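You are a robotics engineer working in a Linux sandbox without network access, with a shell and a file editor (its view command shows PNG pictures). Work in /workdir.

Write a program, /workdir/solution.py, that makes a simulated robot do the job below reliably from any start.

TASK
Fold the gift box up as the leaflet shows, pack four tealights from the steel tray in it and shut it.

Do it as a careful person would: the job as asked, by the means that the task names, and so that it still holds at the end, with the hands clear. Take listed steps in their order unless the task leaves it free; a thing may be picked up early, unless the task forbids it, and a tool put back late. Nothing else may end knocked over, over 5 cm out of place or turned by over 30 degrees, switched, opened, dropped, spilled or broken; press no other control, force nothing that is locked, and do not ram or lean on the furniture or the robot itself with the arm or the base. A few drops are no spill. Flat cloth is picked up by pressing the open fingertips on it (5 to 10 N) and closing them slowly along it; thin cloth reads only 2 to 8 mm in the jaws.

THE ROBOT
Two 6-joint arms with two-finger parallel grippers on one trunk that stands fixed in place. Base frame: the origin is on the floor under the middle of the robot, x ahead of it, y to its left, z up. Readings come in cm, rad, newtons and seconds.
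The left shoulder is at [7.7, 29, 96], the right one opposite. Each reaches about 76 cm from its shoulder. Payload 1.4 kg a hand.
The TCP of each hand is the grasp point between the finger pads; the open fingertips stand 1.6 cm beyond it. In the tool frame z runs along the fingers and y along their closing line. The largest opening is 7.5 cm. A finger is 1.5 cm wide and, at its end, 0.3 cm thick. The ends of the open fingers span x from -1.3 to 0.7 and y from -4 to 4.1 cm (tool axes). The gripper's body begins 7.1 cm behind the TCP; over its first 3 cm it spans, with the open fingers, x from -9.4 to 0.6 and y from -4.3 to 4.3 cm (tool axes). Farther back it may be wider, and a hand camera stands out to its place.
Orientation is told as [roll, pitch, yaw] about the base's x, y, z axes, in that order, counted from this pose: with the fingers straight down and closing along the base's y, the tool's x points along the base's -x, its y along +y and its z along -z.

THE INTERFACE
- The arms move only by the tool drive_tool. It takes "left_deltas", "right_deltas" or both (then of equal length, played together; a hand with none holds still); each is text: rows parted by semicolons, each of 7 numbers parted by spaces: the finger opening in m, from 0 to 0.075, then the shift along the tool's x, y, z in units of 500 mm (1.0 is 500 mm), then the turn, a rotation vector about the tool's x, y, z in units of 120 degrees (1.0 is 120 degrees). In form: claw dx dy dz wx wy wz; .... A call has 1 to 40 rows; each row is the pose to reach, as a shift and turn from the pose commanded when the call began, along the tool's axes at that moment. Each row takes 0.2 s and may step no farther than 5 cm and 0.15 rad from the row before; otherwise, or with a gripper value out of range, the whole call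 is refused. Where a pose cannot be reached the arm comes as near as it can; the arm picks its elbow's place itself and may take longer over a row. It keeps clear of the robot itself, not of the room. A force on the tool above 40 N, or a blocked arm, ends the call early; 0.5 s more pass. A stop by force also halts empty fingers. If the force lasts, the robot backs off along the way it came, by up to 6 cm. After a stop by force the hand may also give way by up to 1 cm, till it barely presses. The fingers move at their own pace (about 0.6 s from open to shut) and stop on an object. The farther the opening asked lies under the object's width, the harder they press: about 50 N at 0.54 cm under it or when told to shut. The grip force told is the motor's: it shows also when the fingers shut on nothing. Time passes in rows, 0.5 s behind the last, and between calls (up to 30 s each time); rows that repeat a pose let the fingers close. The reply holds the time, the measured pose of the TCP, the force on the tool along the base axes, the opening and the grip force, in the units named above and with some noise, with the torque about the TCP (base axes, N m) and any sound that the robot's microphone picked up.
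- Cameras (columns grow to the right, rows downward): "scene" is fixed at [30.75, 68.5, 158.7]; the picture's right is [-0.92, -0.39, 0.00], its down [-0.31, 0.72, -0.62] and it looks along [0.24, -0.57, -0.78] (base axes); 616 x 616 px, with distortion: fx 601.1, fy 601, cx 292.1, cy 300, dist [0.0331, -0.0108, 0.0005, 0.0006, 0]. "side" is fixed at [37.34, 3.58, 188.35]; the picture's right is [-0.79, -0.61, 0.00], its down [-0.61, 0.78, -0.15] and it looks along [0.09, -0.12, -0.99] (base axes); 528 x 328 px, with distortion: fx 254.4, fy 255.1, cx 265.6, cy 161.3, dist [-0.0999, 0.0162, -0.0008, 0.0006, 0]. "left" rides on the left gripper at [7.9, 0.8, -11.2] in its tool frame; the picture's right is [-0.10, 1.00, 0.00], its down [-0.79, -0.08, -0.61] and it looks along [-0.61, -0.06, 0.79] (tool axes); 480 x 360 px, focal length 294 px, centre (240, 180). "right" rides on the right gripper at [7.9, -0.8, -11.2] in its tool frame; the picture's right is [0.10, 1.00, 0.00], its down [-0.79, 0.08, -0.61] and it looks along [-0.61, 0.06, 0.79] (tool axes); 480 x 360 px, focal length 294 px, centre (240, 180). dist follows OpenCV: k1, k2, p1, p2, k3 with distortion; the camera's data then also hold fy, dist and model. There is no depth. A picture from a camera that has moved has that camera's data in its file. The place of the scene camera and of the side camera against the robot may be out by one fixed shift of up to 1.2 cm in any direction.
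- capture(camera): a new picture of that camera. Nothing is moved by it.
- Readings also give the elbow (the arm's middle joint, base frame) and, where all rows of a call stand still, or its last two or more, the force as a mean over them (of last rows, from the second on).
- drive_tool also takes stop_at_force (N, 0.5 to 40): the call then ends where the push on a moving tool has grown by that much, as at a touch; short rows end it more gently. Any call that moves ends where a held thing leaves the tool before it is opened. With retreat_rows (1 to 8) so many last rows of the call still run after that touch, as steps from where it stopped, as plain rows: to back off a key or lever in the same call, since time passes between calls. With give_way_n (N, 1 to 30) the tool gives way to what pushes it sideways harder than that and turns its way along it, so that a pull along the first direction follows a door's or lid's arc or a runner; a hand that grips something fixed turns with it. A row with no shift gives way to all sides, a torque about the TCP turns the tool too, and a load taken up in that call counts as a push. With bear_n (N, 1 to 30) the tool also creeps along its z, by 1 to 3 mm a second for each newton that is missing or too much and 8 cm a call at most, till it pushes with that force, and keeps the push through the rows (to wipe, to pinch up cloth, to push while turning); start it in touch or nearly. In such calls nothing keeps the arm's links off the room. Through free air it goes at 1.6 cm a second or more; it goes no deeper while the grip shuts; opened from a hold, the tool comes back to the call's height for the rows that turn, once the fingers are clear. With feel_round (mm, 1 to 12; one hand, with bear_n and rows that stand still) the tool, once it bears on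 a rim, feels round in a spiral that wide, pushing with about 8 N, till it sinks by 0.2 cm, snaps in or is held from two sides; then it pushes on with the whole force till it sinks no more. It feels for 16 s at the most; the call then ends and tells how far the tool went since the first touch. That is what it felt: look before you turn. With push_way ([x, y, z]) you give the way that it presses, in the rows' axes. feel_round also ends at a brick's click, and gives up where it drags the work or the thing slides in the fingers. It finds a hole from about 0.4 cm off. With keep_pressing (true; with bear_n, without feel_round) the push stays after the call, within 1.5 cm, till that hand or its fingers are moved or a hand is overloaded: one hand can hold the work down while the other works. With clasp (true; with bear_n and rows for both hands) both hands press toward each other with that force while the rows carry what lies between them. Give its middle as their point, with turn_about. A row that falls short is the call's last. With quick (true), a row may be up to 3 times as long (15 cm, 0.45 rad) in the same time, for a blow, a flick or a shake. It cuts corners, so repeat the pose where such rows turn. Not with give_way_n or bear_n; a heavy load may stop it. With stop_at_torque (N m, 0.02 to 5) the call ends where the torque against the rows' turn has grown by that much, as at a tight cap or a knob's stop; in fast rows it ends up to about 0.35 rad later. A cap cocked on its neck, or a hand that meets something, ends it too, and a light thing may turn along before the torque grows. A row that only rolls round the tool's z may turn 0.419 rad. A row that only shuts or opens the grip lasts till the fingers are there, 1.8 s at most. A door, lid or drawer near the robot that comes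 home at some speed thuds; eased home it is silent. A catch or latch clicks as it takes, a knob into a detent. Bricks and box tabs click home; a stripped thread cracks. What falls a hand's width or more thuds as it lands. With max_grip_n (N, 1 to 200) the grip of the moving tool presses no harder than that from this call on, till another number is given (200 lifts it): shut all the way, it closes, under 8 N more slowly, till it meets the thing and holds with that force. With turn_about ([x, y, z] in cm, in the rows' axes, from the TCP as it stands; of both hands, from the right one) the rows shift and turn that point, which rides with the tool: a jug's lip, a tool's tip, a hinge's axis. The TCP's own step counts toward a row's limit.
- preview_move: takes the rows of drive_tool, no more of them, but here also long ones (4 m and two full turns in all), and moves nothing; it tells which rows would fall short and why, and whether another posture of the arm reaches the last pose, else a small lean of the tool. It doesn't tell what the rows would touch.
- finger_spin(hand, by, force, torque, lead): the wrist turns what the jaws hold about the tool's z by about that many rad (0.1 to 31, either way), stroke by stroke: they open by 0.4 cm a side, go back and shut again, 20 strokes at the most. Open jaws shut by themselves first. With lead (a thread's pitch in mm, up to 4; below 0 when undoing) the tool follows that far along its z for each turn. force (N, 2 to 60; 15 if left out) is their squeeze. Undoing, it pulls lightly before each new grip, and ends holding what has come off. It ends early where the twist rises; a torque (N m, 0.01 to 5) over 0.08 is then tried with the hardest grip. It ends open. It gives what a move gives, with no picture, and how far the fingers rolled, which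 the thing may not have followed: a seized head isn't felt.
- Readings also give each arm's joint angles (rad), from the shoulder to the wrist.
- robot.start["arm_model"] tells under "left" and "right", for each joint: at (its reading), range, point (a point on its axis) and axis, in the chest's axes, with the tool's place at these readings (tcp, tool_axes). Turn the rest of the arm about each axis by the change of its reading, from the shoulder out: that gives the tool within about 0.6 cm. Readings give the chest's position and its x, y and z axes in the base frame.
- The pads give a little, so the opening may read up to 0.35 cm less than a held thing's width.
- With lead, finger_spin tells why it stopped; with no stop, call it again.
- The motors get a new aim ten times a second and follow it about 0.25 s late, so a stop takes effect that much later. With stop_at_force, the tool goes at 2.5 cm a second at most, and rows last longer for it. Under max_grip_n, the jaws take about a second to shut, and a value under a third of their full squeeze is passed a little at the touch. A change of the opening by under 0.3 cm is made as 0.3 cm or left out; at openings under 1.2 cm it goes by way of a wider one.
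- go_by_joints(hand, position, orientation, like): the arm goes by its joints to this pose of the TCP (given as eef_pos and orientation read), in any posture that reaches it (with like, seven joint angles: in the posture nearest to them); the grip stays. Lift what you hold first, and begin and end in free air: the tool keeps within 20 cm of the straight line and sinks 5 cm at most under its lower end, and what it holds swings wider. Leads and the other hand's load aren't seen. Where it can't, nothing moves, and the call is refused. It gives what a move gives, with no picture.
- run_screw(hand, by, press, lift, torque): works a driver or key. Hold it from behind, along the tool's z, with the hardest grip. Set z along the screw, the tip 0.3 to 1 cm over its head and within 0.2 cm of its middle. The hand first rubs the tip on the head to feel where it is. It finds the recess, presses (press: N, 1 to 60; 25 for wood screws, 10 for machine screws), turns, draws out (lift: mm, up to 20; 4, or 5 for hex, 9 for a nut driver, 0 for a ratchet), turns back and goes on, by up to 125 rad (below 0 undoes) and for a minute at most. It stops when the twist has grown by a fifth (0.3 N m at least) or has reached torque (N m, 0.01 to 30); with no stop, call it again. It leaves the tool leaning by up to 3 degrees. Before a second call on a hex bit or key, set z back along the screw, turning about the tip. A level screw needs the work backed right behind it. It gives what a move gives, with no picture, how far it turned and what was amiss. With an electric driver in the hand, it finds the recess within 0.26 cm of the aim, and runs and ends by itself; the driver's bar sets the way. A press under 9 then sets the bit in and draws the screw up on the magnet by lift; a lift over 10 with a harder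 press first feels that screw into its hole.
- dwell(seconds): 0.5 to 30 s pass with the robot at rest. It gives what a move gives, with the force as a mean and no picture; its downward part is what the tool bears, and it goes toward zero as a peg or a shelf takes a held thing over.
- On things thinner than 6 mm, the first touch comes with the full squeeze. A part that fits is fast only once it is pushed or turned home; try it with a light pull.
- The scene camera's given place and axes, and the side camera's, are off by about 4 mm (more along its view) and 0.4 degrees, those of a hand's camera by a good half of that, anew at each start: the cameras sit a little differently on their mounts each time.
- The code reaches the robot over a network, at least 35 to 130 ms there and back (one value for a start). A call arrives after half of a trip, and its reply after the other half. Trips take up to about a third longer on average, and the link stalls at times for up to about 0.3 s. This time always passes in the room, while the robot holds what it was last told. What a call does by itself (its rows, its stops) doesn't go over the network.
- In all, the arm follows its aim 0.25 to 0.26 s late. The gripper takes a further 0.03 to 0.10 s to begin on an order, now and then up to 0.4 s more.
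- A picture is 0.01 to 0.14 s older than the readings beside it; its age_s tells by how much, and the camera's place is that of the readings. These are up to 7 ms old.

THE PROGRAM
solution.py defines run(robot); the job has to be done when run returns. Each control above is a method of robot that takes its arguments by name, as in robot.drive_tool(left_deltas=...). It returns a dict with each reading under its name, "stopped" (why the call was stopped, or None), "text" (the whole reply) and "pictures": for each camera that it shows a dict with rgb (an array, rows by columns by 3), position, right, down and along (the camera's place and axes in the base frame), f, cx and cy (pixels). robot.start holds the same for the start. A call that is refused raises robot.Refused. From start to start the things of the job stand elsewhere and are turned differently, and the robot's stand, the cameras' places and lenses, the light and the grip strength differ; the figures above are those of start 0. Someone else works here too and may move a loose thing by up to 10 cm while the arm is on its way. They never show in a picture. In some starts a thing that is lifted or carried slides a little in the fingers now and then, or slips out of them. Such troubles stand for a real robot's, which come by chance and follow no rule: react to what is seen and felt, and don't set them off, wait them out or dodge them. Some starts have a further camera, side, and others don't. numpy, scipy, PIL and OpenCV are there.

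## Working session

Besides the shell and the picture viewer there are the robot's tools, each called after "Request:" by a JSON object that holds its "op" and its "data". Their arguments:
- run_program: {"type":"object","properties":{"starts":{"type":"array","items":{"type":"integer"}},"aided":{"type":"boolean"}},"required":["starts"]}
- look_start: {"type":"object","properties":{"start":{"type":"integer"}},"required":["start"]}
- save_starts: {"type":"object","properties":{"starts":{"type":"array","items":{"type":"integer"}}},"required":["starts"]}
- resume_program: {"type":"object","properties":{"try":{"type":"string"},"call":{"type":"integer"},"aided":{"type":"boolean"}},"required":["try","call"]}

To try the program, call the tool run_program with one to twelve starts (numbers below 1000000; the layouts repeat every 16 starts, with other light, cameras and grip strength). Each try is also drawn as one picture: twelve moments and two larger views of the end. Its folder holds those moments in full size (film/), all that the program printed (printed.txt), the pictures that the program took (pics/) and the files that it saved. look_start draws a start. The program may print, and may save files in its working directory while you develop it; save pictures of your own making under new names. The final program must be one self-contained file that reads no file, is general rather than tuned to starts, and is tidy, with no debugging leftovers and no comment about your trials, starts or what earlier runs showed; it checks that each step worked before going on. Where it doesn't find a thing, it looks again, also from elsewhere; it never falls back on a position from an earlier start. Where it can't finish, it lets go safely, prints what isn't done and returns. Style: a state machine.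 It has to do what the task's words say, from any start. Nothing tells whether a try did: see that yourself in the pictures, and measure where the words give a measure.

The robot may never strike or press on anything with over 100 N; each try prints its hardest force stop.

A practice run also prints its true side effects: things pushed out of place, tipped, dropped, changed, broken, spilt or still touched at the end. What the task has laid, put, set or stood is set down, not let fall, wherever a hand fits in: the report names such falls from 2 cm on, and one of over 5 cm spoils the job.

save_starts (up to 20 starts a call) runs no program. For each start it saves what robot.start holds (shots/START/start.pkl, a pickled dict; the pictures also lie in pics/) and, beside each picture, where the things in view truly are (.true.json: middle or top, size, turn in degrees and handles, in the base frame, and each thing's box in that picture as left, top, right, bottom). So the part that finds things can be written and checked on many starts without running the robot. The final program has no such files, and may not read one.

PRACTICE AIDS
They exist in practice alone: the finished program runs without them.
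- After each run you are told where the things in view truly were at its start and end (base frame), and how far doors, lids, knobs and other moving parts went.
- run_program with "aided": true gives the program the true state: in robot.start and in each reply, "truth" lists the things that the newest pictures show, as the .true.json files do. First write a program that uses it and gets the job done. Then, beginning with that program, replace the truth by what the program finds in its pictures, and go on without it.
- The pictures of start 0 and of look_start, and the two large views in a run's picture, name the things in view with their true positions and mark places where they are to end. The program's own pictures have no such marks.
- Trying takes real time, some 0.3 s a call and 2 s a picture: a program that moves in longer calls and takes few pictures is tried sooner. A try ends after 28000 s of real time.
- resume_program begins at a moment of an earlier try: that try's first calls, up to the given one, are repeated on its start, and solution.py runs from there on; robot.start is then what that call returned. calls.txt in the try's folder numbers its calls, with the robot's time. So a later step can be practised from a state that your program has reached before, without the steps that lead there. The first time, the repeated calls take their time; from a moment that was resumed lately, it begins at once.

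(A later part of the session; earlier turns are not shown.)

```bash
cd /workdir && cat src/c_pictures.py; cat src/d_belief.py
```

```text
# ---------------------------------------------------------------- pictures

# Kinds of edges: card before the table, card before card, the dark cut face, and a crease.
FREE, BACKED, CUT, CREASE = range(4)
TWIN_CREASES = [NAMES.index("rim"), NAMES.index("inner")]  # too close together to be told apart


class View:
    """A picture with its lens, and the arm readings that go with it."""

    def __init__(self, name, picture, joints, gaps):
        self.name, self.joints, self.gaps, self.slot = name, joints, gaps, 0
        self.rgb = picture["rgb"]
        axes = np.c_[picture["right"], picture["down"], picture["along"]]
        self.told = pose(Rotation.from_matrix(axes).as_matrix(), picture["position"])
        self.focal = np.array([picture["f"], picture.get("fy", picture["f"])])
        self.centre = np.array([picture["cx"], picture["cy"]]) - 0.5
        self.dist = picture.get("dist")
        light = np.log(cv2.GaussianBlur(self.rgb.astype(np.float32), (0, 0), 0.7) + 8)
        # Red over blue, red over green and brightness, all as logarithms.
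        self.tones = np.dstack([light[..., 0] - light[..., 2], light[..., 0] - light[..., 1],
                                light.mean(-1)])
        self.card = self.card_tone()
        self.grid = np.dstack(np.mgrid[3:self.rgb.shape[0]:6, 3:self.rgb.shape[1]:6][::-1])
        self.arms = np.zeros(self.rgb.shape[:2], np.float32)  # 1 where the robot is in the way

    def card_tone(self):
        tones = self.tones.reshape(-1, 3)[::7]
        warm, red, bright = tones.T
        brown = (warm > 0.25) & (warm < 0.85) & (red > 0.08) & (red < 0.33) & (bright > 4.3)
        if brown.sum() < 30:
            return np.array([0.48, 0.18, 5.0])
        tone = np.array([np.percentile(warm[brown], 70, method="nearest"), 0, 0])
        for _ in range(3):
            tone = np.median(tones[brown & (np.abs(warm - tone[0]) < 0.09)], 0)
        return tone

    def is_card(self, tones, margin=0.15):
        warm, red, bright = np.moveaxis(tones - self.card, -1, 0)
        return (warm > -margin) & (warm < 0.35) & (np.abs(red - 0.02) < 0.11) & (bright > -1.3)

    def card_or_table(self, tones):
        """1 for card, -1 for anything else that is as bright, 0 for what is dark."""
        return np.where(self.is_card(tones), 1.0, -1.0 * (tones[..., 2] > self.card[2] - 0.4))

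    def is_grey(self, tones):
        warm, _, bright = np.moveaxis(tones - self.card, -1, 0)
        return (bright < -0.45) & (warm < -0.15)

    def distortion(self, xy):
        k1, k2, p1, p2, k3 = self.dist
        x, y = xy[..., 0], xy[..., 1]
        r = np.minimum(x * x + y * y, 3.0)
        gain = k1 * r + k2 * r ** 2 + k3 * r ** 3
        return np.stack([x * gain + 2 * p1 * x * y + p2 * (r + 2 * x * x),
                         y * gain + p1 * (r + 2 * y * y) + 2 * p2 * x * y], -1)

    def project(self, camera, points):
        local = apply(inverse(camera), points)
        xy = local[..., :2] / np.maximum(local[..., 2:], 1e-3)
        if self.dist is not None:
            xy = xy + self.distortion(xy)
        return np.where(local[..., 2:] > 1, xy * self.focal + self.centre, -1e4)

    def rays(self, camera, pixels):
        seen = xy = (np.asarray(pixels, float) - self.centre) / self.focal
        if self.dist is not None:
            for _ in range(8):
                xy = seen - self.distortion(xy)
        return xy @ camera[:3, :2].T + camera[:3, 2]

    def inside(self, pixels, margin=4):
        size = np.array(self.rgb.shape[1::-1])
        return ((pixels > margin) & (pixels < size - 1 - margin)).all(-1)

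    def sample(self, pixels, layer=None):
        pixels = pixels.astype(np.float32)
        return cv2.remap(self.tones if layer is None else layer, pixels[..., 0], pixels[..., 1],
                         cv2.INTER_LINEAR, borderMode=cv2.BORDER_REPLICATE)

    def chart(self, camera, grid):
        """The tones at a grid of points, and which of those lie in the picture."""
        pixels = self.project(camera, grid)
        return self.sample(pixels), self.inside(pixels)

    def card_edges(self, camera, poses):
        """The card's edges and creases that should show: points, pixels, outward normals in the
        picture, panel indices, kinds, and pixels per cm."""
        parts = [(apply(poses[name], panel.samples), panel.tangents @ poses[name][:3, :3].T,
                  np.tile(poses[name][:3, 2], (len(panel.samples), 1)), panel.on_crease,
                  np.full(len(panel.samples), i)) for i, (name, panel) in enumerate(PANELS.items())]
        parts = [np.concatenate(part) for part in zip(*parts)]
        shown = self.inside(self.project(camera, parts[0]), 6)
        points, tangents, faces, creased, index = (part[shown] for part in parts)
        sight, outward = points - camera[:3, 3], np.cross(tangents, faces)
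        scales = self.focal[0] / (sight @ camera[:3, 2])
        facing = -(sight * outward).sum(1) / np.linalg.norm(np.cross(sight, tangents), axis=1)
        from_above = (sight * faces).sum(1) < 0
        cut = ~creased & (facing * CARD * scales > 1.6)
        height = np.select([cut, creased & from_above], [0.5, 1], from_above != (facing > 0))
        points = points + faces * CARD * height[:, None]
        pixels = self.project(camera, points)
        along = self.project(camera, points + 0.05 * tangents) - pixels
        along /= np.linalg.norm(along, axis=1)[:, None] + 1e-9
        normals = np.c_[-along[:, 1], along[:, 0]] * np.where(from_above, 1, -1)[:, None]
        steps = np.array([np.where(cut, 0, np.where(creased, -0.3 * scales, -1)),
                          np.full(len(cut), 2.5), np.full(len(cut), 5.0)])
        probes = (pixels + steps[..., None] * normals).reshape(-1, 2)
        hit, depth = (a.reshape(3, -1) for a in first_hits(poses, camera[:3, 3], self.rays(camera, probes)))
        kinds = np.select([
            (hit[0] != index) | (depth[0] < self.focal[0] / scales - 1.5),
            cut & (hit[1] != PARENTS[index]) & ((hit[2] < 0) | (depth[2] > depth[0] + 0.6) | (hit[2] == index)),
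            (hit[1] < 0) & (hit[2] < 0),
            (hit[1] >= 0) & (hit[2] >= 0) & (depth[1] > depth[0] + 2),
            creased & from_above & (hit[2] == PARENTS[index]) & (scales > 6) & ~np.isin(index, TWIN_CREASES)],
            [-1, CUT, FREE, BACKED, CREASE], -1)
        keep = kinds >= 0
        if keep.any():
            keep &= self.sample(pixels[None], self.arms)[0] < 0.5
        return [a[keep] for a in (points, pixels, normals, index, kinds, scales)]

    def find_edges(self, pixels, normals, kinds, scales, reach):
        """How far along its normal each edge is found, and whether it is found."""
        steps = np.arange(-reach - 12, reach + 12.01, 0.5)
        lines = pixels[:, None] + steps[:, None] * normals[:, None]
        along = (np.c_[-normals[:, 1], normals[:, 0]] * np.clip(0.15 * scales, 0.75, 3)[:, None])[:, None]
        strips = np.array([self.sample(lines + k * along) for k in (-2, -1, 0, 1, 2)])
        tones, free = strips.mean(0), self.sample(lines, self.arms) < 0.5
        bends = np.abs(strips[:3, ..., 2] - 2 * strips[1:4, ..., 2] + strips[2:, ..., 2]).mean(0)
        rows, middle = np.arange(len(pixels))[:, None], np.arange(24, len(steps) - 24)

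        def at(offset, layer=tones):
            return layer[rows, middle + np.round(2 * np.reshape(offset, (-1, 1))).astype(int)]

        near, far, change = (at(-3) + at(-2)) / 2, (at(3) + at(2)) / 2, at(1) - at(-1)
        onto_table = self.is_card(near) & (near[..., 0] - far[..., 0] > 0.1)
        width = np.clip(np.where(kinds == CUT, 0.27, 0.45) * scales, 2.5, 12)
        before, after = at(-width), at(width)
        dip = (np.minimum(before, after) - (at(-width / 3) + at(0) + at(width / 3)) / 3)[..., 2]
        flutes = (sum(at(width * k / 6, bends) for k in range(-2, 3)) / 5
                  - np.maximum(at(-width, bends), at(width, bends)) - 0.04)
        score = at(0, free) * np.choose(kinds[:, None], [
            onto_table * (np.maximum(change[..., 2], -0.5 * change[..., 2]) + 0.5 * (near - far)[..., 0]
                          - 0.3 * change[..., 0]),
            (self.is_card(near) & self.is_card(far)) * np.abs(change[..., 2]) * 1.4,
            (self.is_card(before) | self.is_card(after)) * (0.6 * np.maximum(dip, 0) + 1.5 * np.maximum(flutes, 0)),
            (self.is_card(before) & self.is_card(after) & (dip < 0.3)) * dip * 3])
        steps = steps[middle]
        best = np.argmax(score * (1 - 0.4 * (steps / reach) ** 2), 1)
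        peak = np.clip(best, 1, len(steps) - 2)
        a, b, c = (score[rows[:, 0], peak + k] for k in (-1, 0, 1))
        fine = np.clip(0.5 * (c - a) / np.maximum(2 * b - a - c, 1e-6), -0.5, 0.5)
        return steps[peak] + 0.5 * fine, (best == peak) & (b > 0.1)

    def on_level(self, camera, pixels, height):
        """Where the pixels' rays meet a level plane."""
        rays = self.rays(camera, pixels)
        return camera[:3, 3] + rays * (height - camera[2, 3]) / np.minimum(rays[..., 2:], -0.05)

    def find_tealights(self, camera, height):
        """The middles of pale discs of wax in pink rings, the wax lying at that height."""
        warm, red, _ = np.moveaxis(self.tones, -1, 0)
        pink = (red > 0.4) & (red > warm + 0.03)
        labels, count = ndimage.label(ndimage.binary_fill_holes(pink) & ~pink)
        middles = []
        for i, window in enumerate(ndimage.find_objects(labels)):
            rows, columns = np.nonzero(labels[window] == i + 1)
            if len(rows) < 6:
                continue
            pixels = np.c_[columns + window[1].start, rows + window[0].start]
            points = self.on_level(camera, pixels, height)
            radii = 2 * np.sqrt(np.maximum(np.linalg.eigvalsh(np.cov(points[:, :2].T)), 0))
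            if radii[0] > 0.65 * radii[1] and 0.8 < radii.mean() < 2.0:
                middles.append(self.ranged(camera, points.mean(0)))
        return middles

    def ranged(self, camera, middle):
        """From near by, the width of a disc of wax tells best how far along the line of sight it lies."""
        sight = middle - camera[:3, 3]
        if np.linalg.norm(sight) > 32:
            return middle
        across, steps = np.cross([0, 0, 1], sight), np.linspace(-2, 2, 161)
        line = self.project(camera, middle + steps[:, None] * across / np.linalg.norm(across))
        green = self.sample(line[None], self.rgb[..., 1].astype(np.float32))[0]
        wax, ring = np.median(green[np.abs(steps) < 1]), np.median(green[np.abs(steps) > 1.6])
        pale = np.clip(2 * (green - ring) / max(wax - ring, 1) - 0.5, 0, 1)
        share = WAX_WIDTH / (np.maximum(pale, np.abs(steps) < 0.8).sum() * 0.025)
        return camera[:3, 3] + sight * share if abs(share - 1) < 0.1 else middle

    def find_fingertip(self, expected):
        """The end of a dark finger that enters the picture from below, or None."""
        left, top = np.round(expected).astype(int) - 16
        bright = self.tones[top:top + 40, left:left + 33, 2]
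        dark, ground = np.percentile(bright[-6:], 20), np.median(bright[:8])
        if ground - dark < 0.7 or bright[:5].min() < ground - 0.35:
            return None
        labels, _ = ndimage.label(np.exp(bright) < (np.exp(dark) + np.exp(ground)) / 2)
        rows, columns = np.nonzero(labels == np.bincount(labels[-1][labels[-1] > 0]).argmax())
        end = columns[rows <= rows.min() + 3]
        if np.ptp(end) > 13:
            return None
        return np.array([left + end.mean(), top + rows.min() - 0.5])


# ---------------------------------------------------------------- finding shapes on the table

CELL = 0.5  # the side of a chart's cell
TRAY_SIZE, TRAY_HALF, TRAY_RIM, TRAY_FLOOR = (17.0, 19.0), 9.0, 1.2, 0.4
WAX, WAX_WIDTH = 2.1, 2.81  # of a tealight: how high over the table its wax lies, and how wide


def level_grid(middle, half, height):
    steps = np.arange(-round(half / CELL), round(half / CELL) + 1) * CELL
    x, y = np.meshgrid(middle[0] + steps, middle[1] + steps)
    return np.dstack([x, y, np.full_like(x, height)])


def stencil(polygons, half):
    """A chart that is 1 inside the polygons; their origin is its middle."""
    cells = round(half / CELL)
    chart = np.zeros((2 * cells + 1, 2 * cells + 1), np.float32)
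    for polygon in polygons:
        corners = np.round((np.clip(polygon, -200, 200) / CELL + cells) * 8).astype(np.int32)
        cv2.fillConvexPoly(chart, corners, 1.0, shift=3)
    return chart


def best_match(pairs, turns):
    """The shift and turn at which patterns agree best with their charts, and how well."""
    scores = 0
    for chart, pattern in pairs:
        middle = (len(pattern) // 2,) * 2
        scores = scores + np.array([cv2.matchTemplate(chart.astype(np.float32), cv2.warpAffine(
            pattern, cv2.getRotationMatrix2D(middle, -float(turn), 1), pattern.shape), cv2.TM_CCORR)
            for turn in turns])
    k, row, column = np.unravel_index(scores.argmax(), scores.shape)
    return (np.array([column, row]) - scores.shape[1] // 2) * CELL, turns[k], scores.max()


def find_tray(view, camera, near, table):
    """The pose of a rim of the tray's size, turned by under 45 degrees from `near`, or None."""
    tones, shown = view.chart(camera, level_grid(near[:2, 3], 28, table + TRAY_RIM))
    if shown.sum() < 500:
        return None
    card = view.is_card(tones) & (tones[..., 2] > view.card[2] - 0.3)
    plain = np.median(tones[shown & (~card | card[shown].all()) & (tones[..., 2] >= np.median(tones[shown, 2]))], 0)
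    odd = np.linalg.norm((tones - plain) / (0.12, 0.08, 0.6), axis=-1) * ~card
    rough = cv2.morphologyEx(tones[..., 2], cv2.MORPH_GRADIENT, np.ones((2, 2), np.uint8)) / 0.3
    steel = (np.minimum(odd, 1) + np.minimum(rough, 1)) / 2 - 0.5
    corners = np.array([(1, 1), (-1, 1), (-1, -1), (1, -1)])
    inside, outline, around = (stencil([corners * (np.array(TRAY_SIZE) / 2 + grown)], 16) for grown in (-1.1, -0.1, 0.9))
    pattern = (outline - inside) / (outline - inside).sum() - (around - outline) / (around - outline).sum()
    offset, turn, score = best_match([(steel * shown, pattern)], np.arange(0, 180, 2))
    turn += 90 * round((azimuth(near[:, 0]) - turn) / 90)
    found = pose(rz(turn), [*near[:2, 3] + offset, table + TRAY_FLOOR])
    return found if score > 0.23 else None


# ---------------------------------------------------------------- belief

WORKSPACE = (45, 10, 74)  # the middle of the search, at the usual height of a table
# Spheres that cover the hand: x, y, z from the fingertips, and a radius.
HAND_SPHERES = np.array([
    (-0.5, 0, -1, 1.3), (-1.5, 0, -3.5, 2.5), (-2, 0, -7, 3.5), (-6.5, 0, -7, 3.5),
    (-2, 3, -9, 3), (-2, -3, -9, 3), (-7, 3, -9, 3), (-7, -3, -9, 3),
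    (-4.4, 0, -13, 3.5), (-4.4, 0, -17, 3.8), (2, 0, -12.8, 1.2), (5, 0, -12.8, 1.2),
    (7.9, 0, -12.8, 2.2)])


def behind(centres, radii, origin, points):
    """Which points are hidden from `origin` by one of the spheres."""
    sight, hidden = points - origin, np.zeros(points.shape[:-1], bool)
< truncated lines 275-296 >
...edge = 0.0  # the x from which on there is sure to be table
        self.x = np.zeros(72)
        self.x[:4] = WORKSPACE[0], WORKSPACE[1], 0, WORKSPACE[2]
        spread = np.full(72, 0.002)
        spread[self.PLACE], spread[self.TABLE] = [2, 2, 0.05], 2.0
        for hand in HANDS:
            spread[self.OFFSETS[hand]], spread[self.SHIFTS[hand]] = np.radians([0.6, 0.8, 1.4, 4, 2, 3]), 10
            spread[self.MOUNTS[hand]] = [0.2, 0.2, 0.3] + [0.005] * 3
        for name in ("scene", "side"):
            spread[self.MOUNTS[name]] = [0.8, 0.8, 1.0] + [0.007] * 3
        self.cov = np.diag(spread ** 2)
        # Whatever the joints' offsets, the fingertips' place is nearly right straight ahead of the shoulder.
        for hand, chain in chains.items():
            jacobian = np.zeros((3, len(self.x)))
            jacobian[:, self.OFFSETS[hand]] = chain.jacobian(np.radians([0, 25, 105, 50, 90, 0]))[:3]
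            jacobian[:, self.SHIFTS[hand]] = np.eye(3)
            self.measure(jacobian, np.zeros(3), 0.4)

    # -- what is believed

    @property
    def table(self):
        return self.x[self.TABLE]

    @property
    def box(self):
        return pose(rotation([0, 0, self.x[2]]), [self.x[0], self.x[1], self.table])

    @property
    def angles(self):
        return dict(zip(HINGES, np.degrees(self.x[self.ANGLES])))

    def poses(self):
        return panel_poses(self.box, self.angles)

    def doubt(self, hinge):
        i = self.ANGLES.start + HINGES.index(hinge)
        return np.degrees(np.sqrt(self.cov[i, i]))

    def offsets(self, hand):
        return self.x[self.OFFSETS[hand]]

    def arm_shift(self, hand):
        return self.x[self.SHIFTS[hand]]

    def true_tip(self, hand, joints):
        return shift(*self.arm_shift(hand)) @ self.chains[hand].tip(joints + self.offsets(hand))

    def arm_spheres(self, hand, joints):
        """Centres and radii of spheres that cover an arm, from the fingertips to the shoulder."""
        tip, points, _ = self.chains[hand].forward(joints + self.offsets(hand))
        links = [a + (b - a) * share for a, b in zip(points[1:4], points[2:5])
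                 for share in np.linspace(0, 1, 6)]
        return (np.vstack([apply(tip, HAND_SPHERES[:, :3]), links]) + self.arm_shift(hand),
                np.r_[HAND_SPHERES[:, 3], np.full(len(links), 4.5)])

    def camera(self, view):
        """The camera's pose, and how each unknown would move it."""
        twists = np.zeros((len(self.x), 6))
        mount, jitter = self.x[self.MOUNTS[view.name]], self.x[self.JITTERS[view.slot]]
        camera = view.told @ pose(rotation(mount[3:]), mount[:3])
        if view.name in HANDS:
            chain, q = self.chains[view.name], view.joints[view.name]
            _, points, axes = chain.forward(q + self.offsets(view.name))
            tip = self.true_tip(view.name, q)
            camera = tip @ pose(rotation(jitter[3:]), jitter[:3]) @ inverse(chain.tip(q)) @ camera
            twists[self.OFFSETS[view.name]] = np.c_[np.cross(points + self.arm_shift(view.name), axes), axes]
            twists[self.SHIFTS[view.name]] = np.eye(3, 6)
            twists[self.JITTERS[view.slot]] = twists_at(tip[:3, :3], tip[:3, 3])
        twists[self.MOUNTS[view.name]] = twists_at(camera[:3, :3], camera[:3, 3])
        return camera, twists

    # -- what is expected after a deed

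    def reset(self, index, value, spread):
        self.x[index] = value
        self.cov[index, :] = self.cov[:, index] = 0
        index = np.arange(len(self.x))[index]
        self.cov[index, index] = np.square(spread)

    def expect_angle(self, hinge, degrees, spread):
        self.reset(self.ANGLES.start + HINGES.index(hinge), np.radians(degrees), np.radians(spread))

    def expect_fold(self, hinge, *likely):
        self.guesses = [{hinge: degrees} for degrees in (*likely, 0, 25, 50, 75, 100)]
        self.expect_shift(0.6, 2)

    def loosen(self, degrees, *hinges):
        for hinge in hinges:
            i = self.ANGLES.start + HINGES.index(hinge)
            self.cov[i, i] += np.radians(degrees) ** 2

    def expect_shift(self, spread, degrees):
        self.cov[:3, :3] += np.diag([spread, spread, np.radians(degrees)]) ** 2

    def expect_box(self, box, spread, degrees):
        self.x[self.PLACE] = box[0, 3], box[1, 3], np.arctan2(box[1, 0], box[0, 0])
        self.expect_shift(spread, degrees)

    # -- what is measured

    def measure(self, jacobian, residual, noise):
        jacobian = np.atleast_2d(jacobian)
        total = jacobian @ self.cov @ jacobian.T + noise ** 2 * np.eye(len(jacobian))
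        gain = np.linalg.solve(total, jacobian @ self.cov).T
        self.x += gain @ np.atleast_1d(residual)
        self.cov -= gain @ jacobian @ self.cov
        self.cov = (self.cov + self.cov.T) / 2

    def see_fingertips(self, view):
        """The hand's own fingertips show how its camera sits."""
        half = view.gaps[view.name] / 2
        for y in ([0.0] if half < 0.05 else [-half - 0.17, half + 0.17] if half > 2 else []):
            tip = self.chains[view.name].tip(view.joints[view.name])
            corner = apply(tip, [0.62, y, -0.1])
            mount = self.x[self.MOUNTS[view.name]]

            def pixel(m):
                return view.project(view.told @ pose(rotation(m[3:]), m[:3]), corner)

            found = view.find_fingertip(pixel(mount))
            if found is not None:
                jacobian = np.zeros((2, len(self.x)))
                jacobian[:, self.MOUNTS[view.name]] = np.transpose(
                    [(pixel(mount + 1e-3 * e) - pixel(mount)) / 1e-3 for e in np.eye(6)])
                self.measure(jacobian, found - pixel(mount), 1.5)

    def hidden(self, view, camera, points):
        """Which points lie behind an arm that does not carry the camera."""
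        hidden = np.zeros(points.shape[:-1], bool)
        for hand in set(HANDS) - {view.name}:
            hidden |= behind(*self.arm_spheres(hand, view.joints[hand]), camera[:3, 3], points)
        return hidden

    def tune(self, view):
        """Under a strong colour cast, take the card's tone from where the box is believed to be."""
        camera, pixels = self.camera(view)[0], view.grid.reshape(1, -1, 2)
        tones = view.sample(pixels)[0]
        met = first_hits(self.poses(), camera[:3, 3], view.rays(camera, pixels[0]))[0] >= 0
        on, around = (tones[part & (tones[:, 2] > 4.3)] for part in (met, ~met))
        warmer = on[on[:, 0] > np.median(around[:, 0]) + 0.12] if len(around) > 100 else on[:0]
        if len(warmer) > max(100, 0.6 * len(on)):
            tone = np.median(warmer[warmer[:, 2] >= np.median(warmer[:, 2])], 0)
            if abs(tone[0] - view.card[0]) > 0.05:
                view.card = tone

    def mark_arms(self, view):
        """Mark what is dark and grey, wherever a hand may be in the picture."""
        camera = self.camera(view)[0]
        points = camera[:3, 3] + 200 * view.rays(camera, view.grid)
        near = np.zeros(points.shape[:-1], bool)
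        for hand in HANDS:
            centres, radii = self.arm_spheres(hand, view.joints[hand])
            across = self.true_tip(hand, view.joints[hand])[:3, 1] * view.gaps[hand] / 2
            count, margin = (8, 0.3) if hand == view.name else (None, 2.5)
            for spheres, offset in ((slice(count), 0), (slice(3), across), (slice(3), -across)):
                near |= behind(centres[spheres] + offset, radii[spheres] + margin, camera[:3, 3], points)
        near = cv2.resize(near.astype(np.float32), view.arms.shape[::-1])
        view.arms = cv2.dilate(np.float32((near > 0) & view.is_grey(view.tones)), np.ones((5, 5)))

    def edge_rows(self, view):
        """The edges that should show, with how each unknown would move them in the picture."""
        camera, camera_twists = self.camera(view)
        poses = self.poses()
        edges = view.card_edges(camera, poses)
        clear = ~self.hidden(view, camera, edges[0])
        points, pixels, normals, index, kinds, scales = (a[clear] for a in edges)
        slope = np.stack([((view.project(camera, points + 0.01 * e) - pixels) * normals).sum(1)
                          for e in np.eye(3)], 1) / 0.01
        lever = np.c_[slope, np.cross(points, slope)]
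        jacobian = -lever @ camera_twists.T
        jacobian[:, :4] = lever @ twists_at(np.eye(3), self.box[:3, 3])[[0, 1, 5, 2]].T
        axes = np.array([poses[h][:3, :3] @ PANELS[h].axis for h in HINGES])
        pivots = np.array([apply(poses[h], PANELS[h].pivot) for h in HINGES])
        jacobian[:, self.ANGLES] = lever @ np.c_[np.cross(pivots, axes), axes].T * MOVES_WITH[index]
        noise = np.hypot(1.0, 0.15 * scales) * np.choose(kinds, (1, 1.5, 1, 1.5))
        return (pixels, normals, kinds, scales), index, jacobian, noise

    def edge_misses(self, view, widest):
        """How far off those edges are found, searching as widely as their doubt calls for."""
        edges, index, jacobian, noise = self.edge_rows(view)
        if len(index) < 6:
            return None
        spread = 3 * np.sqrt(((jacobian @ self.cov) * jacobian).sum(1))
        reach = int(np.clip(np.percentile(spread, 90), 4, widest))
        offsets, found = view.find_edges(*edges, reach)
        found &= np.abs(offsets) < spread + 3
        return offsets, found, np.minimum(spread + 3, reach), noise, jacobian, index, edges[2]

    def fit(self, views):
        """Fit the card's edges in some pictures. Returns, per panel, the edge points that agree
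        with the fit and those that a right fit would find."""
        for jitter in self.JITTERS:
            self.reset(jitter, 0, self.JITTER_SPREAD)
        prior, information = self.x.copy(), np.linalg.inv(self.cov)
        for widest in (45, 32, 22, 15, 10, 7, 5, 4):
            parts = [part for part in (self.edge_misses(view, widest) for view in views) if part]
            if not parts:
                self.x = prior
                return np.zeros((2, len(NAMES)))
            offsets, found, width, noise, jacobian, index, kinds = map(np.concatenate, zip(*parts))
            step = np.zeros(len(prior))
            for share in (1, 0.6, 0.4, 0.3):
                miss = offsets - jacobian @ step
                weight = (found / (1 + (miss / (share * width)) ** 2) ** 2
                          / np.maximum(noise, width / 3) ** 2)
                cov = np.linalg.inv(information + jacobian.T @ (jacobian * weight[:, None]))
                step = cov @ (jacobian.T @ (weight * offsets) - information @ (self.x - prior))
            self.x += step
        self.cov = (cov + cov.T) / 2
        agree = found & (np.abs(offsets - jacobian @ step) < 0.6 * noise + 0.6)
        return (np.bincount(index, agree, len(NAMES)),
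                np.bincount(index, np.choose(kinds, (0.85, 0.35, 0.85, 0.5)), len(NAMES)))

    def cover(self, view):
        """How much card less how much else the picture shows where the box should be.
        The room's floor may look like card, so card counts only before the table."""
        camera, pixels = self.camera(view)[0], view.grid.reshape(1, -1, 2)
        rays = view.rays(camera, pixels[0])
        index, depth = first_hits(self.poses(), camera[:3, 3], rays)
        met = (index >= 0) & (view.sample(pixels, view.arms)[0] < 0.5)
        met[met] = ~self.hidden(view, camera, camera[:3, 3] + rays[met] * depth[met, None])
        before_table = view.on_level(camera, pixels[0, met], self.table)[:, 0] > self.edge
        return np.where(view.is_card(view.sample(pixels)[0, met], 0.1), before_table, -1).sum()

    def search(self, views, reach, turn):
        """Where the box's silhouette fits the pictures best, within that reach and turn."""
        box, poses, pairs = self.box, self.poses(), []
        grid = level_grid(box[:2, 3], 40 + reach, self.table)
        for view in views:
            camera = self.camera(view)[0]
            tones, shown = view.chart(camera, grid)
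            shown[shown] = ~self.hidden(view, camera, grid[shown])
            chart = view.card_or_table(tones) * shown
            rays = [apply(poses[name], panel.corners) - camera[:3, 3] for name, panel in PANELS.items()]
            inside = stencil([camera[:2, 3] - box[:2, 3] + ray[:, :2] * (self.table - camera[2, 3])
                              / np.minimum(ray[:, 2:], -1) for ray in rays], 40)
            around = cv2.dilate(inside, np.ones((13, 13), np.uint8)) - inside
            pairs.append((chart, inside - 2 * around))
        offset, turned, _ = best_match(pairs, np.arange(-turn, turn + 1, 4))
        return pose(rz(turned) @ box[:3, :3], box[:3, 3] + [*offset, 0])

    def strain(self):
        """By how many degrees the card is believed to be where it cannot stay: in the table,
        or with the front wall upright though the inner wall does not hold it."""
        angles = self.angles
        return (sum(max(0, -10 - angle) for hinge, angle in angles.items() if "ear" not in hinge)
                + max(0, min(angles["front"] - 78, 140 - angles["rim"] - angles["inner"])))

    def see(self, *views):
        """Take in pictures, fitting them from one guess after the other until one convinces.
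        Returns whether the box was recognised; if not, they change nothing."""
        for slot, view in enumerate(views):
            view.slot = slot
            self.tune(view)
            self.mark_arms(view)
            if view.name in HANDS:
                self.see_fingertips(view)
        prior, fits = (self.x, self.cov), []
        for moved in (False, True):
            for rank, guess in enumerate(self.guesses):
                self.x, self.cov = prior[0].copy(), prior[1].copy()
                for hinge, degrees in guess.items():
                    self.expect_angle(hinge, degrees, 8)
                if moved:
                    self.expect_box(self.search(views, 14, 28), 1.0, 3)
                agree, due = self.fit(views)
                doubtful = MOVES_WITH[:, [HINGES.index(hinge) for hinge in guess]].any(1)
                share = agree.sum() / max(due.sum(), 25)
                strain = self.strain()
                strayed = sum(max(0, abs(self.angles[hinge] - degrees) - 18) for hinge, degrees in guess.items())
                score = (agree.sum() - 0.6 * due.sum() + 0.4 * sum(map(self.cover, views))
                         - 8 * moved - 2 * min(rank, 2) - 3 * strain - strayed)
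                fits.append((score, share, self.x, self.cov))
                if share > 1 and not strain and agree[doubtful].sum() > 1.1 * due[doubtful].sum():
                    break
            if max(fits, key=lambda fit: fit[0])[1] > 0.9:
                break
        _, share, self.x, self.cov = max(fits, key=lambda fit: fit[0])
        if share < 0.6:
            self.x, self.cov = prior
        elif all(self.doubt(hinge) < 6 for hinge in list(self.guesses[0])[:1]):
            self.guesses = [{}]
        return share >= 0.6
```

```bash
cd /workdir && cat src/a_geometry.py src/b_box.py; cat dev.py; cat full.py
```

```text
"""Fold a mailer box from its flat blank, pack four tealights in it and shut it.

A model of the card is fitted to the pictures before and after each deed. The state machine
at the end of the file goes on only when that fit shows that the deed has worked.
"""
import re
from collections import Counter
from contextlib import suppress
from itertools import cycle, product

import cv2
import numpy as np
from scipy import ndimage
from scipy.spatial.transform import Rotation

# ---------------------------------------------------------------- geometry
# Lengths are in cm, forces in N; angles are in degrees unless they are joint angles.

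HANDS = ("left", "right")
FINGERS_DOWN = np.diag([-1.0, 1.0, -1.0])


class Failed(Exception):
    """A step that cannot be finished."""


class Lost(Failed):
    """A picture in which the box is not recognised."""


def rotation(vector):
    return cv2.Rodrigues(np.asarray(vector, float))[0]


def rotation_vector(matrix):
    return Rotation.from_matrix(matrix).as_rotvec()


def rx(degrees):
    return rotation([np.radians(degrees), 0, 0])


def ry(degrees):
    return rotation([0, np.radians(degrees), 0])


def rz(degrees):
    return rotation([0, 0, np.radians(degrees)])


def sin(degrees):
    return np.sin(np.radians(degrees))


def cos(degrees):
    return np.cos(np.radians(degrees))


def wrap(degrees):
    return (degrees + 180) % 360 - 180


def azimuth(vector):
    return np.degrees(np.arctan2(vector[1], vector[0]))


def pose(turn=None, place=(0, 0, 0)):
    m = np.eye(4)
    if turn is not None:
        m[:3, :3] = turn
    m[:3, 3] = place
    return m


def shift(x=0.0, y=0.0, z=0.0):
    return pose(place=(x, y, z))


def inverse(m):
    return pose(m[:3, :3].T, -m[:3, :3].T @ m[:3, 3])


def apply(m, points):
    return np.asarray(points, float) @ m[:3, :3].T + m[:3, 3]


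def turn_about(vector, point):
    r = rotation(vector)
    return pose(r, point - r @ point)


def between(a, b, share):
    turn = rotation(share * rotation_vector(a[:3, :3].T @ b[:3, :3]))
    return pose(a[:3, :3] @ turn, a[:3, 3] + share * (b[:3, 3] - a[:3, 3]))


def apart(a, b):
    """Distance and angle (rad) between two poses."""
    return (np.linalg.norm(b[:3, 3] - a[:3, 3]),
            np.linalg.norm(rotation_vector(a[:3, :3].T @ b[:3, :3])))


def twists_at(axes, point):
    """Unit shifts along three axes (columns) and unit turns about them, through a point."""
    return np.block([[axes.T, np.zeros((3, 3))], [np.cross(point, axes.T), axes.T]])


def attitude(yaw, lean=0.0, toward=0.0):
    """Tool axes. The fingers' sloping sides face `yaw` and the camera sits opposite;
    the fingers point `lean` off the vertical, toward `yaw` + `toward`."""
    return rz(yaw + toward) @ ry(-lean) @ rz(-toward) @ FINGERS_DOWN


# ---------------------------------------------------------------- arm kinematics

JOINTS = [0, 1, 3, 4, 5, 6]
TIP = shift(z=1.6)  # the fingertips, seen from the TCP


class Chain:
    """Kinematics of one arm, up to the point between its fingertips."""

    def __init__(self, model, chest):
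        self.zero = np.array(model["at"])[JOINTS]
        self.limits = np.array(model["range"])[JOINTS]
        self.points = apply(chest, np.array(model["point"])[JOINTS])
        axes = np.array(model["axis"])[JOINTS] @ chest[:3, :3].T
        self.axes = axes / np.linalg.norm(axes, axis=1)[:, None]
        tool = Rotation.from_matrix(np.array(model["tool_axes"]).T).as_matrix()
        self.home = chest @ pose(tool, model["tcp"]) @ TIP

    def forward(self, q):
        """The tip's pose, and a point on each joint's axis with that axis."""
        m, points, axes = np.eye(4), np.empty((6, 3)), np.empty((6, 3))
        for i in range(6):
            points[i] = m[:3, :3] @ self.points[i] + m[:3, 3]
            axes[i] = m[:3, :3] @ self.axes[i]
            m = m @ turn_about(self.axes[i] * (q[i] - self.zero[i]), self.points[i])
        return m @ self.home, points, axes

    def tip(self, q):
        return self.forward(q)[0]

    def jacobian(self, q):
        m, points, axes = self.forward(q)
        return np.vstack([np.cross(axes, m[:3, 3] - points).T, axes.T])

    def guess(self, goal):
        offset = goal[:3, 3] - self.points[0]
        bearing = np.arctan2(offset[1], offset[0])
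        fin = np.arctan2(-goal[1, 0], -goal[0, 0])
        roll = np.radians(wrap(np.degrees(fin - bearing)))
        return np.array([bearing, 0.7, 1.5, 0.9, 1.57, np.clip(roll, -2, 2)]) * [
            np.sign(self.axes[0][2]), 1, 1, 1, 1, -np.sign(self.axes[0][2])]

    def solve(self, goal, q, low, high):
        """Joint angles for a tip pose; at a joint's limit the place counts before the attitude."""
        weight = np.array([1, 1, 1, 4, 4, 4.0])
        q = np.clip(q, low, high)
        for _ in range(40):
            m, points, axes = self.forward(q)
            turn = cv2.Rodrigues(goal[:3, :3] @ m[:3, :3].T)[0].ravel()
            error = np.r_[goal[:3, 3] - m[:3, 3], turn] * weight
            jac = np.vstack([np.cross(axes, m[:3, 3] - points).T, axes.T]) * weight[:, None]
            for _ in range(2):
                step = np.linalg.solve(jac.T @ jac + 0.05 * np.eye(6), jac.T @ error)
                held = ((q <= low) & (step < 0)) | ((q >= high) & (step > 0))
                if not held.any():
                    break
                jac[:, held] = 0
            if np.abs(step).max() < 2e-4:
                break
            q = np.clip(q + step * min(1, 0.3 / np.abs(step).max()), low, high)
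        return q


# ---------------------------------------------------------------- the box's cut
# Box frame: origin under the middle of the floor, y toward the lid, z up.
# Panels of the +x side end in "+", their mirror images in "-".

CARD = 0.26
HALF_WIDTH, HALF_LENGTH, EAR_CREASE = 8.15, 8.65, 8.32
WALL, RIM, INNER_WALL, LID, FLAP, WING = 4.77, 0.68, 4.68, 16.3, 3.83, 4.01


class Panel:
    """A convex piece of card, hinged on its parent; the outline lies in the flat blank."""

    def __init__(self, parent, pivot, axis, outline):
        self.parent = parent
        self.pivot = np.array([*pivot, CARD / 2])
        self.axis = np.array([*axis, 0.0])
        outline = np.array(outline, float)
        self.corners = np.c_[outline, np.zeros(len(outline))]
        sides = np.roll(outline, -1, 0) - outline
        outward = np.c_[sides[:, 1], -sides[:, 0], np.zeros(len(sides))]
        self.normals = np.vstack([outward, [0, 0, 1], [0, 0, -1]])
        self.levels = np.r_[(outward[:, :2] * outline).sum(1), CARD, 0]
        samples, tangents = [], []
        for corner, side in zip(outline, sides):
            length = np.linalg.norm(side)
            count = max(1, int(length / 0.55))
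            samples += [[*(corner + side * (i + 0.5) / count), 0] for i in range(count)]
            tangents += [[*(side / length), 0]] * count
        self.samples, self.tangents = np.array(samples), np.array(tangents)
        self.on_crease = (np.abs(np.cross(self.samples - self.pivot, self.axis)[:, 2]) < 1e-6) & bool(parent)


def cut_blank():
    def mirror(outline):
        return [(-x, y) for x, y in outline][::-1]

    def whole(half):
        return half + mirror(half)

    panels = {
        "floor": Panel(None, (0, 0), (1, 0), whole([(8.15, -8.65), (8.15, 8.65)])),
        "front": Panel("floor", (0, -8.65), (-1, 0), whole([(8.2, -13.42), (8.2, -8.65)])),
        "rim": Panel("front", (0, -13.42), (-1, 0), whole([(7.9, -14.1), (8.1, -13.42)])),
        "inner": Panel("rim", (0, -14.1), (-1, 0), whole([(7.55, -18.78), (7.85, -14.1)])),
        "back": Panel("floor", (0, 8.65), (1, 0), whole([(8.15, 8.65), (8.15, 13.42)])),
        "lid": Panel("back", (0, 13.42), (1, 0), whole([(7.65, 13.42), (7.65, 29.72)])),
        "flap": Panel("lid", (0, 29.72), (1, 0), whole([(7.1, 29.72), (6.0, 33.55)])),
    }
    for s, tag in ((1, "+"), (-1, "-")):
        sided = list if s > 0 else mirror
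        panels["side" + tag] = Panel("floor", (8.15 * s, 0), (0, -s), sided(
            [(8.15, -8.32), (12.9, -8.32), (12.9, 8.32), (8.15, 8.32)]))
        panels["front ear" + tag] = Panel("side" + tag, (0, -8.32), (-1, 0), sided(
            [(8.4, -14.3), (11.65, -14.3), (12.7, -12.3), (12.7, -8.32), (8.4, -8.32)]))
        panels["back ear" + tag] = Panel("side" + tag, (0, 8.32), (1, 0), sided(
            [(8.45, 8.32), (12.72, 8.32), (12.72, 11.9), (11.66, 13.78), (8.45, 13.78)]))
        panels["wing" + tag] = Panel("lid", (7.65 * s, 0), (0, -s), sided(
            [(7.65, 13.9), (8.95, 14.5), (10.0, 15.6), (10.85, 16.8), (11.66, 18.3),
             (11.66, 27.4), (7.65, 28.8)]))
    return panels


PANELS = cut_blank()
NAMES = list(PANELS)
HINGES = NAMES[1:]


def hangs_on(name, hinge):
    while name is not None and name != hinge:
        name = PANELS[name].parent
    return name is not None


PARENTS = np.array([NAMES.index(panel.parent or "floor") for panel in PANELS.values()])
MOVES_WITH = np.array([[hangs_on(name, hinge) for hinge in HINGES] for name in NAMES], float)


def panel_poses(box, angles):
    poses = {}
    for name, panel in PANELS.items():
        if panel.parent is None:
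            poses[name] = box
        else:
            fold = turn_about(panel.axis * np.radians(angles.get(name, 0.0)), panel.pivot)
            poses[name] = poses[panel.parent] @ fold
    return poses


def first_hits(poses, origin, directions):
    """For each ray the index of the first panel that it meets (or -1), and how far off."""
    depth, index = np.full(len(directions), 1e9), np.full(len(directions), -1)
    for i, (name, panel) in enumerate(PANELS.items()):
        local = inverse(poses[name])
        rate = directions @ local[:3, :3].T @ panel.normals.T
        rate[np.abs(rate) < 1e-9] = 1e-9
        crossing = (panel.levels - panel.normals @ apply(local, origin)) / rate
        enters = np.where(rate < 0, crossing, 0).max(1)
        leaves = np.where(rate > 0, crossing, 1e9).min(1)
        nearer = (enters < leaves) & (enters < depth)
        depth[nearer], index[nearer] = enters[nearer], i
    return index, depth


def heading(degrees):
    """In the upright plane across a crease (x inward, z up): where a panel folded so far points."""
    return np.array([-cos(degrees), sin(degrees)])


def on_panels(folds, lengths, off=CARD / 2):
    """In that plane: the end of a row of panels, moved `off` the last one's outer face."""
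    total = np.cumsum(folds)
    return [0, CARD / 2] + heading(total) @ lengths + off * heading(total[-1] - 90)


def on_inner_wall(front, roll, along, off=CARD / 2):
    rim = min(0.7 * roll, 85)
    return on_panels([front, rim, roll - rim], [WALL, RIM, along], off)


def on_lid(back, lid, along, off=CARD / 2):
    return on_panels([back, lid], [WALL, along], off)
"""Development wrapper (not part of the solution)."""
import glob, pickle, os, sys, time, traceback
SRC=''.join(open(f).read() for f in sorted(glob.glob('/workdir/src/*.py')))
START=int(os.getcwd().split('start')[-1]) if 'start' in os.getcwd() else -1
ALL=os.path.abspath('all.py') if START>=0 else '/workdir/v/all.py'
open(ALL,'w').write(SRC)
exec(compile(SRC,ALL,'exec'),globals())
np.set_printoptions(linewidth=220,suppress=True,precision=2)
TRUE={'front wall':'front','wall top':'rim','inner wall':'inner','back wall':'back','lid':'lid','lid flap':'flap','right side':'side+','left side':'side-','right front ear':'front ear+','left front ear':'front ear-','right back ear':'back ear+','left back ear':'back ear-','right lid wing':'wing+','left lid wing':'wing-'}
def short(n): return n.replace('front ear','fe').replace('back ear','be').replace('side','s').replace('wing','w').replace('front','fr').replace('inner','in').replace('back','bk').replace('flap','fl')
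def where(k=3):
    st=[f.name for f in traceback.extract_stack() if f.filename==ALL and f.name not in('run','call','play','move','move_both','trace','steps','view')]
    return '/'.join(st[-k:])
class Enough(BaseException): pass
class Spy:
    """Wraps the robot: counts calls, keeps the truth."""
    def __init__(s,robot,n=0):
        s.r=robot; s.start=robot.start; s.Refused=robot.Refused; s.n=n; s.truth={}; s.lights=[]; s.last=robot.start; s.job=None; s.before={}
        s.trace=open('trace.txt','w',buffering=1); s.note(robot.start); s.picture=None
    def note(s,r):
        if 't' in r: s.last=r
        for t in r.get('truth') or []: s.truth[t['name']]=dict(t,n=s.n)
        if r.get('truth'): s.lights=[t for t in r['truth'] if t['name']=='tealight']
        txt=[l for l in r.get('text','').split('\n') if l.strip() and not l.startswith(('t:','left_','right_','chest','truth')) and 'so far' not in l and 'picture' not in l and 'joints allow' not in l and l.strip()!='taken']
        if txt or r.get('stopped'): print('   [%d] %s !!'%(s.n,where(2)),[t[:170].replace('; the commanded pose is now the measured one','') for t in txt] or r.get('stopped'))
    def __getattr__(s,k):
        def f(**a):
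            s.n+=1; r=getattr(s.r,k)(**a); s.note(r)
            if k=='capture': s.picture=r['pictures'][a['camera']]
            elif s.job is not None:
                line='[%d] %.0f %s'%(s.n,s.last['t'],where(2))+('' if k=='drive_tool' else ' '+k[:5]); I=inverse(s.job.belief.box); g=lambda v:','.join('%.1f'%x for x in v)
                line=line.replace('press_down','pd').replace('fold_up/','')
                for h in HANDS:
                    if h+'_deltas' in a or a.get('hand')==h:
                        arm=s.job.arms[h]; arm.read(r); p=(I@arm.tip)[:3,3]; d=(I@arm.aimed_tip)[:3,3]
                        line+=' %s %s err %s g%.1f N%.0f F%.0f'%(h[0],g(p),g(p-d),arm.opening,arm.squeeze,np.linalg.norm(r[h+'_force']))
                now=s.now(); ch=' '.join('%s=%.0f'%(short(h),v) for h,v in now.items() if abs(v-s.before.get(h,0))>0.9); s.before.update({h:v for h,v in now.items() if abs(v-s.before.get(h,0))>0.9})
                b=s.box(); print(line,'|',ch,*(['|',b] if b!=s.before.get('box') else []),file=s.trace); s.before['box']=b
            return r
        return f
    def now(s): return {TRUE[n[9:]]:t['now'] for n,t in sorted(s.truth.items()) if 'now' in t and n[9:] in TRUE}
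    def fresh(s,h): return any(TRUE.get(n[9:])==h and t['n']==s.n for n,t in s.truth.items())
    def box(s):
        b=s.truth.get('gift box'); return '' if not b else '%.1f %.1f %.0f'%(*b['centre'][:2],b['yaw'])+(' tilt %s'%b['tilt'] if b['tilt'] else '')
def draw(belief,view,k=1):
    im=cv2.resize(view.rgb[:,:,::-1],None,fx=k,fy=k,interpolation=cv2.INTER_CUBIC).copy()
    e,idx,_,noise=belief.edge_rows(view)
    if len(idx):
        off,ok=view.find_edges(*e,4); ok&=np.abs(off)<0.6*noise+0.6
        for a,c,o in zip(e[0],e[2],ok): cv2.circle(im,tuple(((a+.5)*k*8).astype(int)-4),9,[(0,160,0),(255,0,0),(0,255,255),(255,255,0)][c] if o else (0,0,255),-1,cv2.LINE_AA,3)
    return im
def compare(b,now,box,said=None,fresh=lambda h:True):
    out=''
    if box: out='box %.1f %.1f %.0f z%.1f |'%(*(b.x[:2]-box['centre'][:2]),wrap(np.degrees(b.x[2])-box['yaw']),b.table-74)
    for h,a in b.angles.items():
        t=now.get(h); bad=t is not None and fresh(h) and abs(a-t)>(6 if h not in('rim','inner') else 15)
        if (bad or abs(a-(said or {}).get(h,0))>4):
            out+=' %s=%.0f~%.0f'%(short(h),a,b.doubt(h))+('' if t is None else '(%.0f%s)'%(t,'' if fresh(h) else '?'))+'*'*int(bad)
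            if said is not None: said[h]=a
    return out
_see,_fit,_view=Belief.see,Belief.fit,Body.view
SAID={}; SPY=None; FITS=[]
def fit(self,view):
    r=_fit(self,view); FITS.append((r[0].sum(),r[1].sum())); return r
def see(self,*views):
    if SPY is None: return _see(self,*views)
    os.makedirs('looks',exist_ok=True); FITS.clear(); spy=SPY; view=views[-1]; n=view.n
    pickle.dump(dict(name=view.name,picture=view.picture,joints=view.joints,gaps=view.gaps,more=[(v.name,v.picture,v.joints,v.gaps) for v in views[:-1]],belief={k:v for k,v in self.__dict__.items()},now=view.now,fresh=view.fresh,box=spy.truth.get('gift box'),where=where(4),lights=spy.lights),open('looks/%03d.pkl'%n,'wb'))
    t=time.process_time(); ok=_see(self,*views); best=max(FITS,key=lambda f:f[0]-.6*f[1])
    cv2.imwrite('looks/%03d.jpg'%n,np.hstack([draw(self,v) for v in views if v.rgb.shape==view.rgb.shape]))
    print('[%d] %s %s %d/%d x%d%s'%(n,where(2).replace('/look',''),view.name[0:2],*best,len(FITS),'' if ok else ' LOST'),compare(self,view.now,spy.truth.get('gift box'),SAID,lambda h:any(h in v.fresh for v in views)))
    return ok
def view(self,name):
    v=_view(self,name); v.n=SPY.n; v.picture=SPY.picture; v.now=SPY.now(); v.fresh=[h for h in HINGES if SPY.fresh(h)]; return v
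Belief.see,Belief.fit,Body.view=see,fit,view
_tray=find_tray
def find_tray(view,camera,near,table):
    m=_tray(view,camera,near,table); t=SPY.truth.get('steel tray') if SPY else None
    if SPY:
        os.makedirs('looks',exist_ok=True); pickle.dump(dict(name=view.name,picture=view.picture,camera=camera,near=near,table=table,tray=t),open('looks/tray%03d.pkl'%view.n,'wb'))
        print('[%d] tray'%SPY.n,None if m is None else '%.1f %.1f %.0f'%(*m[:2,3],azimuth(m[:,0])),'true',t and (t['centre'][:2],t['yaw']))
    return m
_lights=Hands.tealights
def tealights(self,view,height=None):
    L=_lights(self,view,height); T=[np.array(t['centre']) for t in SPY.lights]
    os.makedirs('looks',exist_ok=True); pickle.dump(dict(name=view.name,picture=view.picture,camera=self.belief.camera(view)[0],height=height,table=self.belief.table,lights=SPY.lights),open('looks/lights%03d.pkl'%view.n,'wb'))
    print('[%d] %s lights %d/%d'%(SPY.n,where(1),len(L),len(T)),*['%.1f,%.1f'%tuple(min((p-t for t in T),key=lambda d:np.linalg.norm(d[:2]))[:2]) for p in L if T]); return L
Hands.tealights=tealights
def pad(b):
    n=len(b.x)
    if n<72:
        b.x=np.r_[b.x,np.zeros(72-n)]; c=np.eye(72)*1e-4; c[:n,:n]=b.cov; b.cov=c
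def checkpoint(job,name):
    r=job.robot; job.robot=None; os.makedirs('cp',exist_ok=True)
    pickle.dump((job,name,r.n,r.truth),open('cp/%03d_%s.pkl'%(r.n,name),'wb')); job.robot=r
def restore(path,robot):
    global SPY
    job,name,n,truth=pickle.load(open(path,'rb')); SPY=job.robot=Spy(robot,n); SPY.truth={**truth,**SPY.truth}; SPY.job=job
    for k,v in Job(SPY).__dict__.items(): job.__dict__.setdefault(k,v)
    pad(job.belief)
    return job,name
def drive(job,state,until=None,troubles=3,limit=2500,repeats=4):
    """The solution's own loop, with a log."""
    spy=job.robot; trouble=None; visits=Counter(); t0=time.time()
    try:
        while state is not None and state.__name__!=until:
            name=state.__name__; visits[name]+=1
            if visits[name]>repeats+5*(name=='pack')+9*('raise_front_wall' in name) or spy.last['t']>limit: print('ENOUGH in',name); break
            try:
                if trouble is not None: job.recover(trouble)
                checkpoint(job,name); print('== %s (call %d, t %.0f, real %.0f)'%(name,spy.n,spy.last['t'],time.time()-t0))
                state,trouble=state(),None
            except (Failed,spy.Refused) as e:
                trouble=e; troubles-=1; print('TROUBLE',type(e).__name__,e,'in','/'.join(f.name for f in traceback.extract_tb(e.__traceback__)[1:4]))
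                if troubles<0: break
        if state is not None and trouble is None: checkpoint(job,state.__name__)
    except Exception: traceback.print_exc(file=sys.stdout)
    print('END',state and state.__name__,'call',spy.n,'t %.0f real %.0f'%(spy.last['t'],time.time()-t0),' '.join('%s=%.0f'%(short(h),v) for h,v in spy.now().items()),'|',spy.box())
def begin(robot):
    global SPY
    SPY=Spy(robot); job=SPY.job=Job(SPY); return job
if START>=0: sys.stdout=open('log.txt','w',buffering=1)
def at_look(run,n,robot):
    """Resume at call n-1 of a run, where call n was a look."""
    cps=[p for p in sorted(glob.glob('/workdir/runs/%s/cp/*.pkl'%run),key=lambda p:int(os.path.basename(p).split('_')[0])) if int(os.path.basename(p).split('_')[0])<n]
    job,name=restore(cps[-1],robot); SPY.n=n-1
    look=pickle.load(open('/workdir/runs/%s/looks/%03d.pkl'%(run,n),'rb')); job.belief.__dict__.update(look['belief']); pad(job.belief)
    for h,arm in job.arms.items():
        arm.read(robot.start); arm.recount(); arm.chain=job.belief.chains[h] if hasattr(job.belief,'chains') else arm.chain
    job.parked.discard(look['name'])
    return job,name
import sys; sys.path.insert(0,'/workdir')
import dev
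def run(robot):
    job=dev.begin(robot); dev.drive(job,job.find_things,troubles=6,repeats=9)
```

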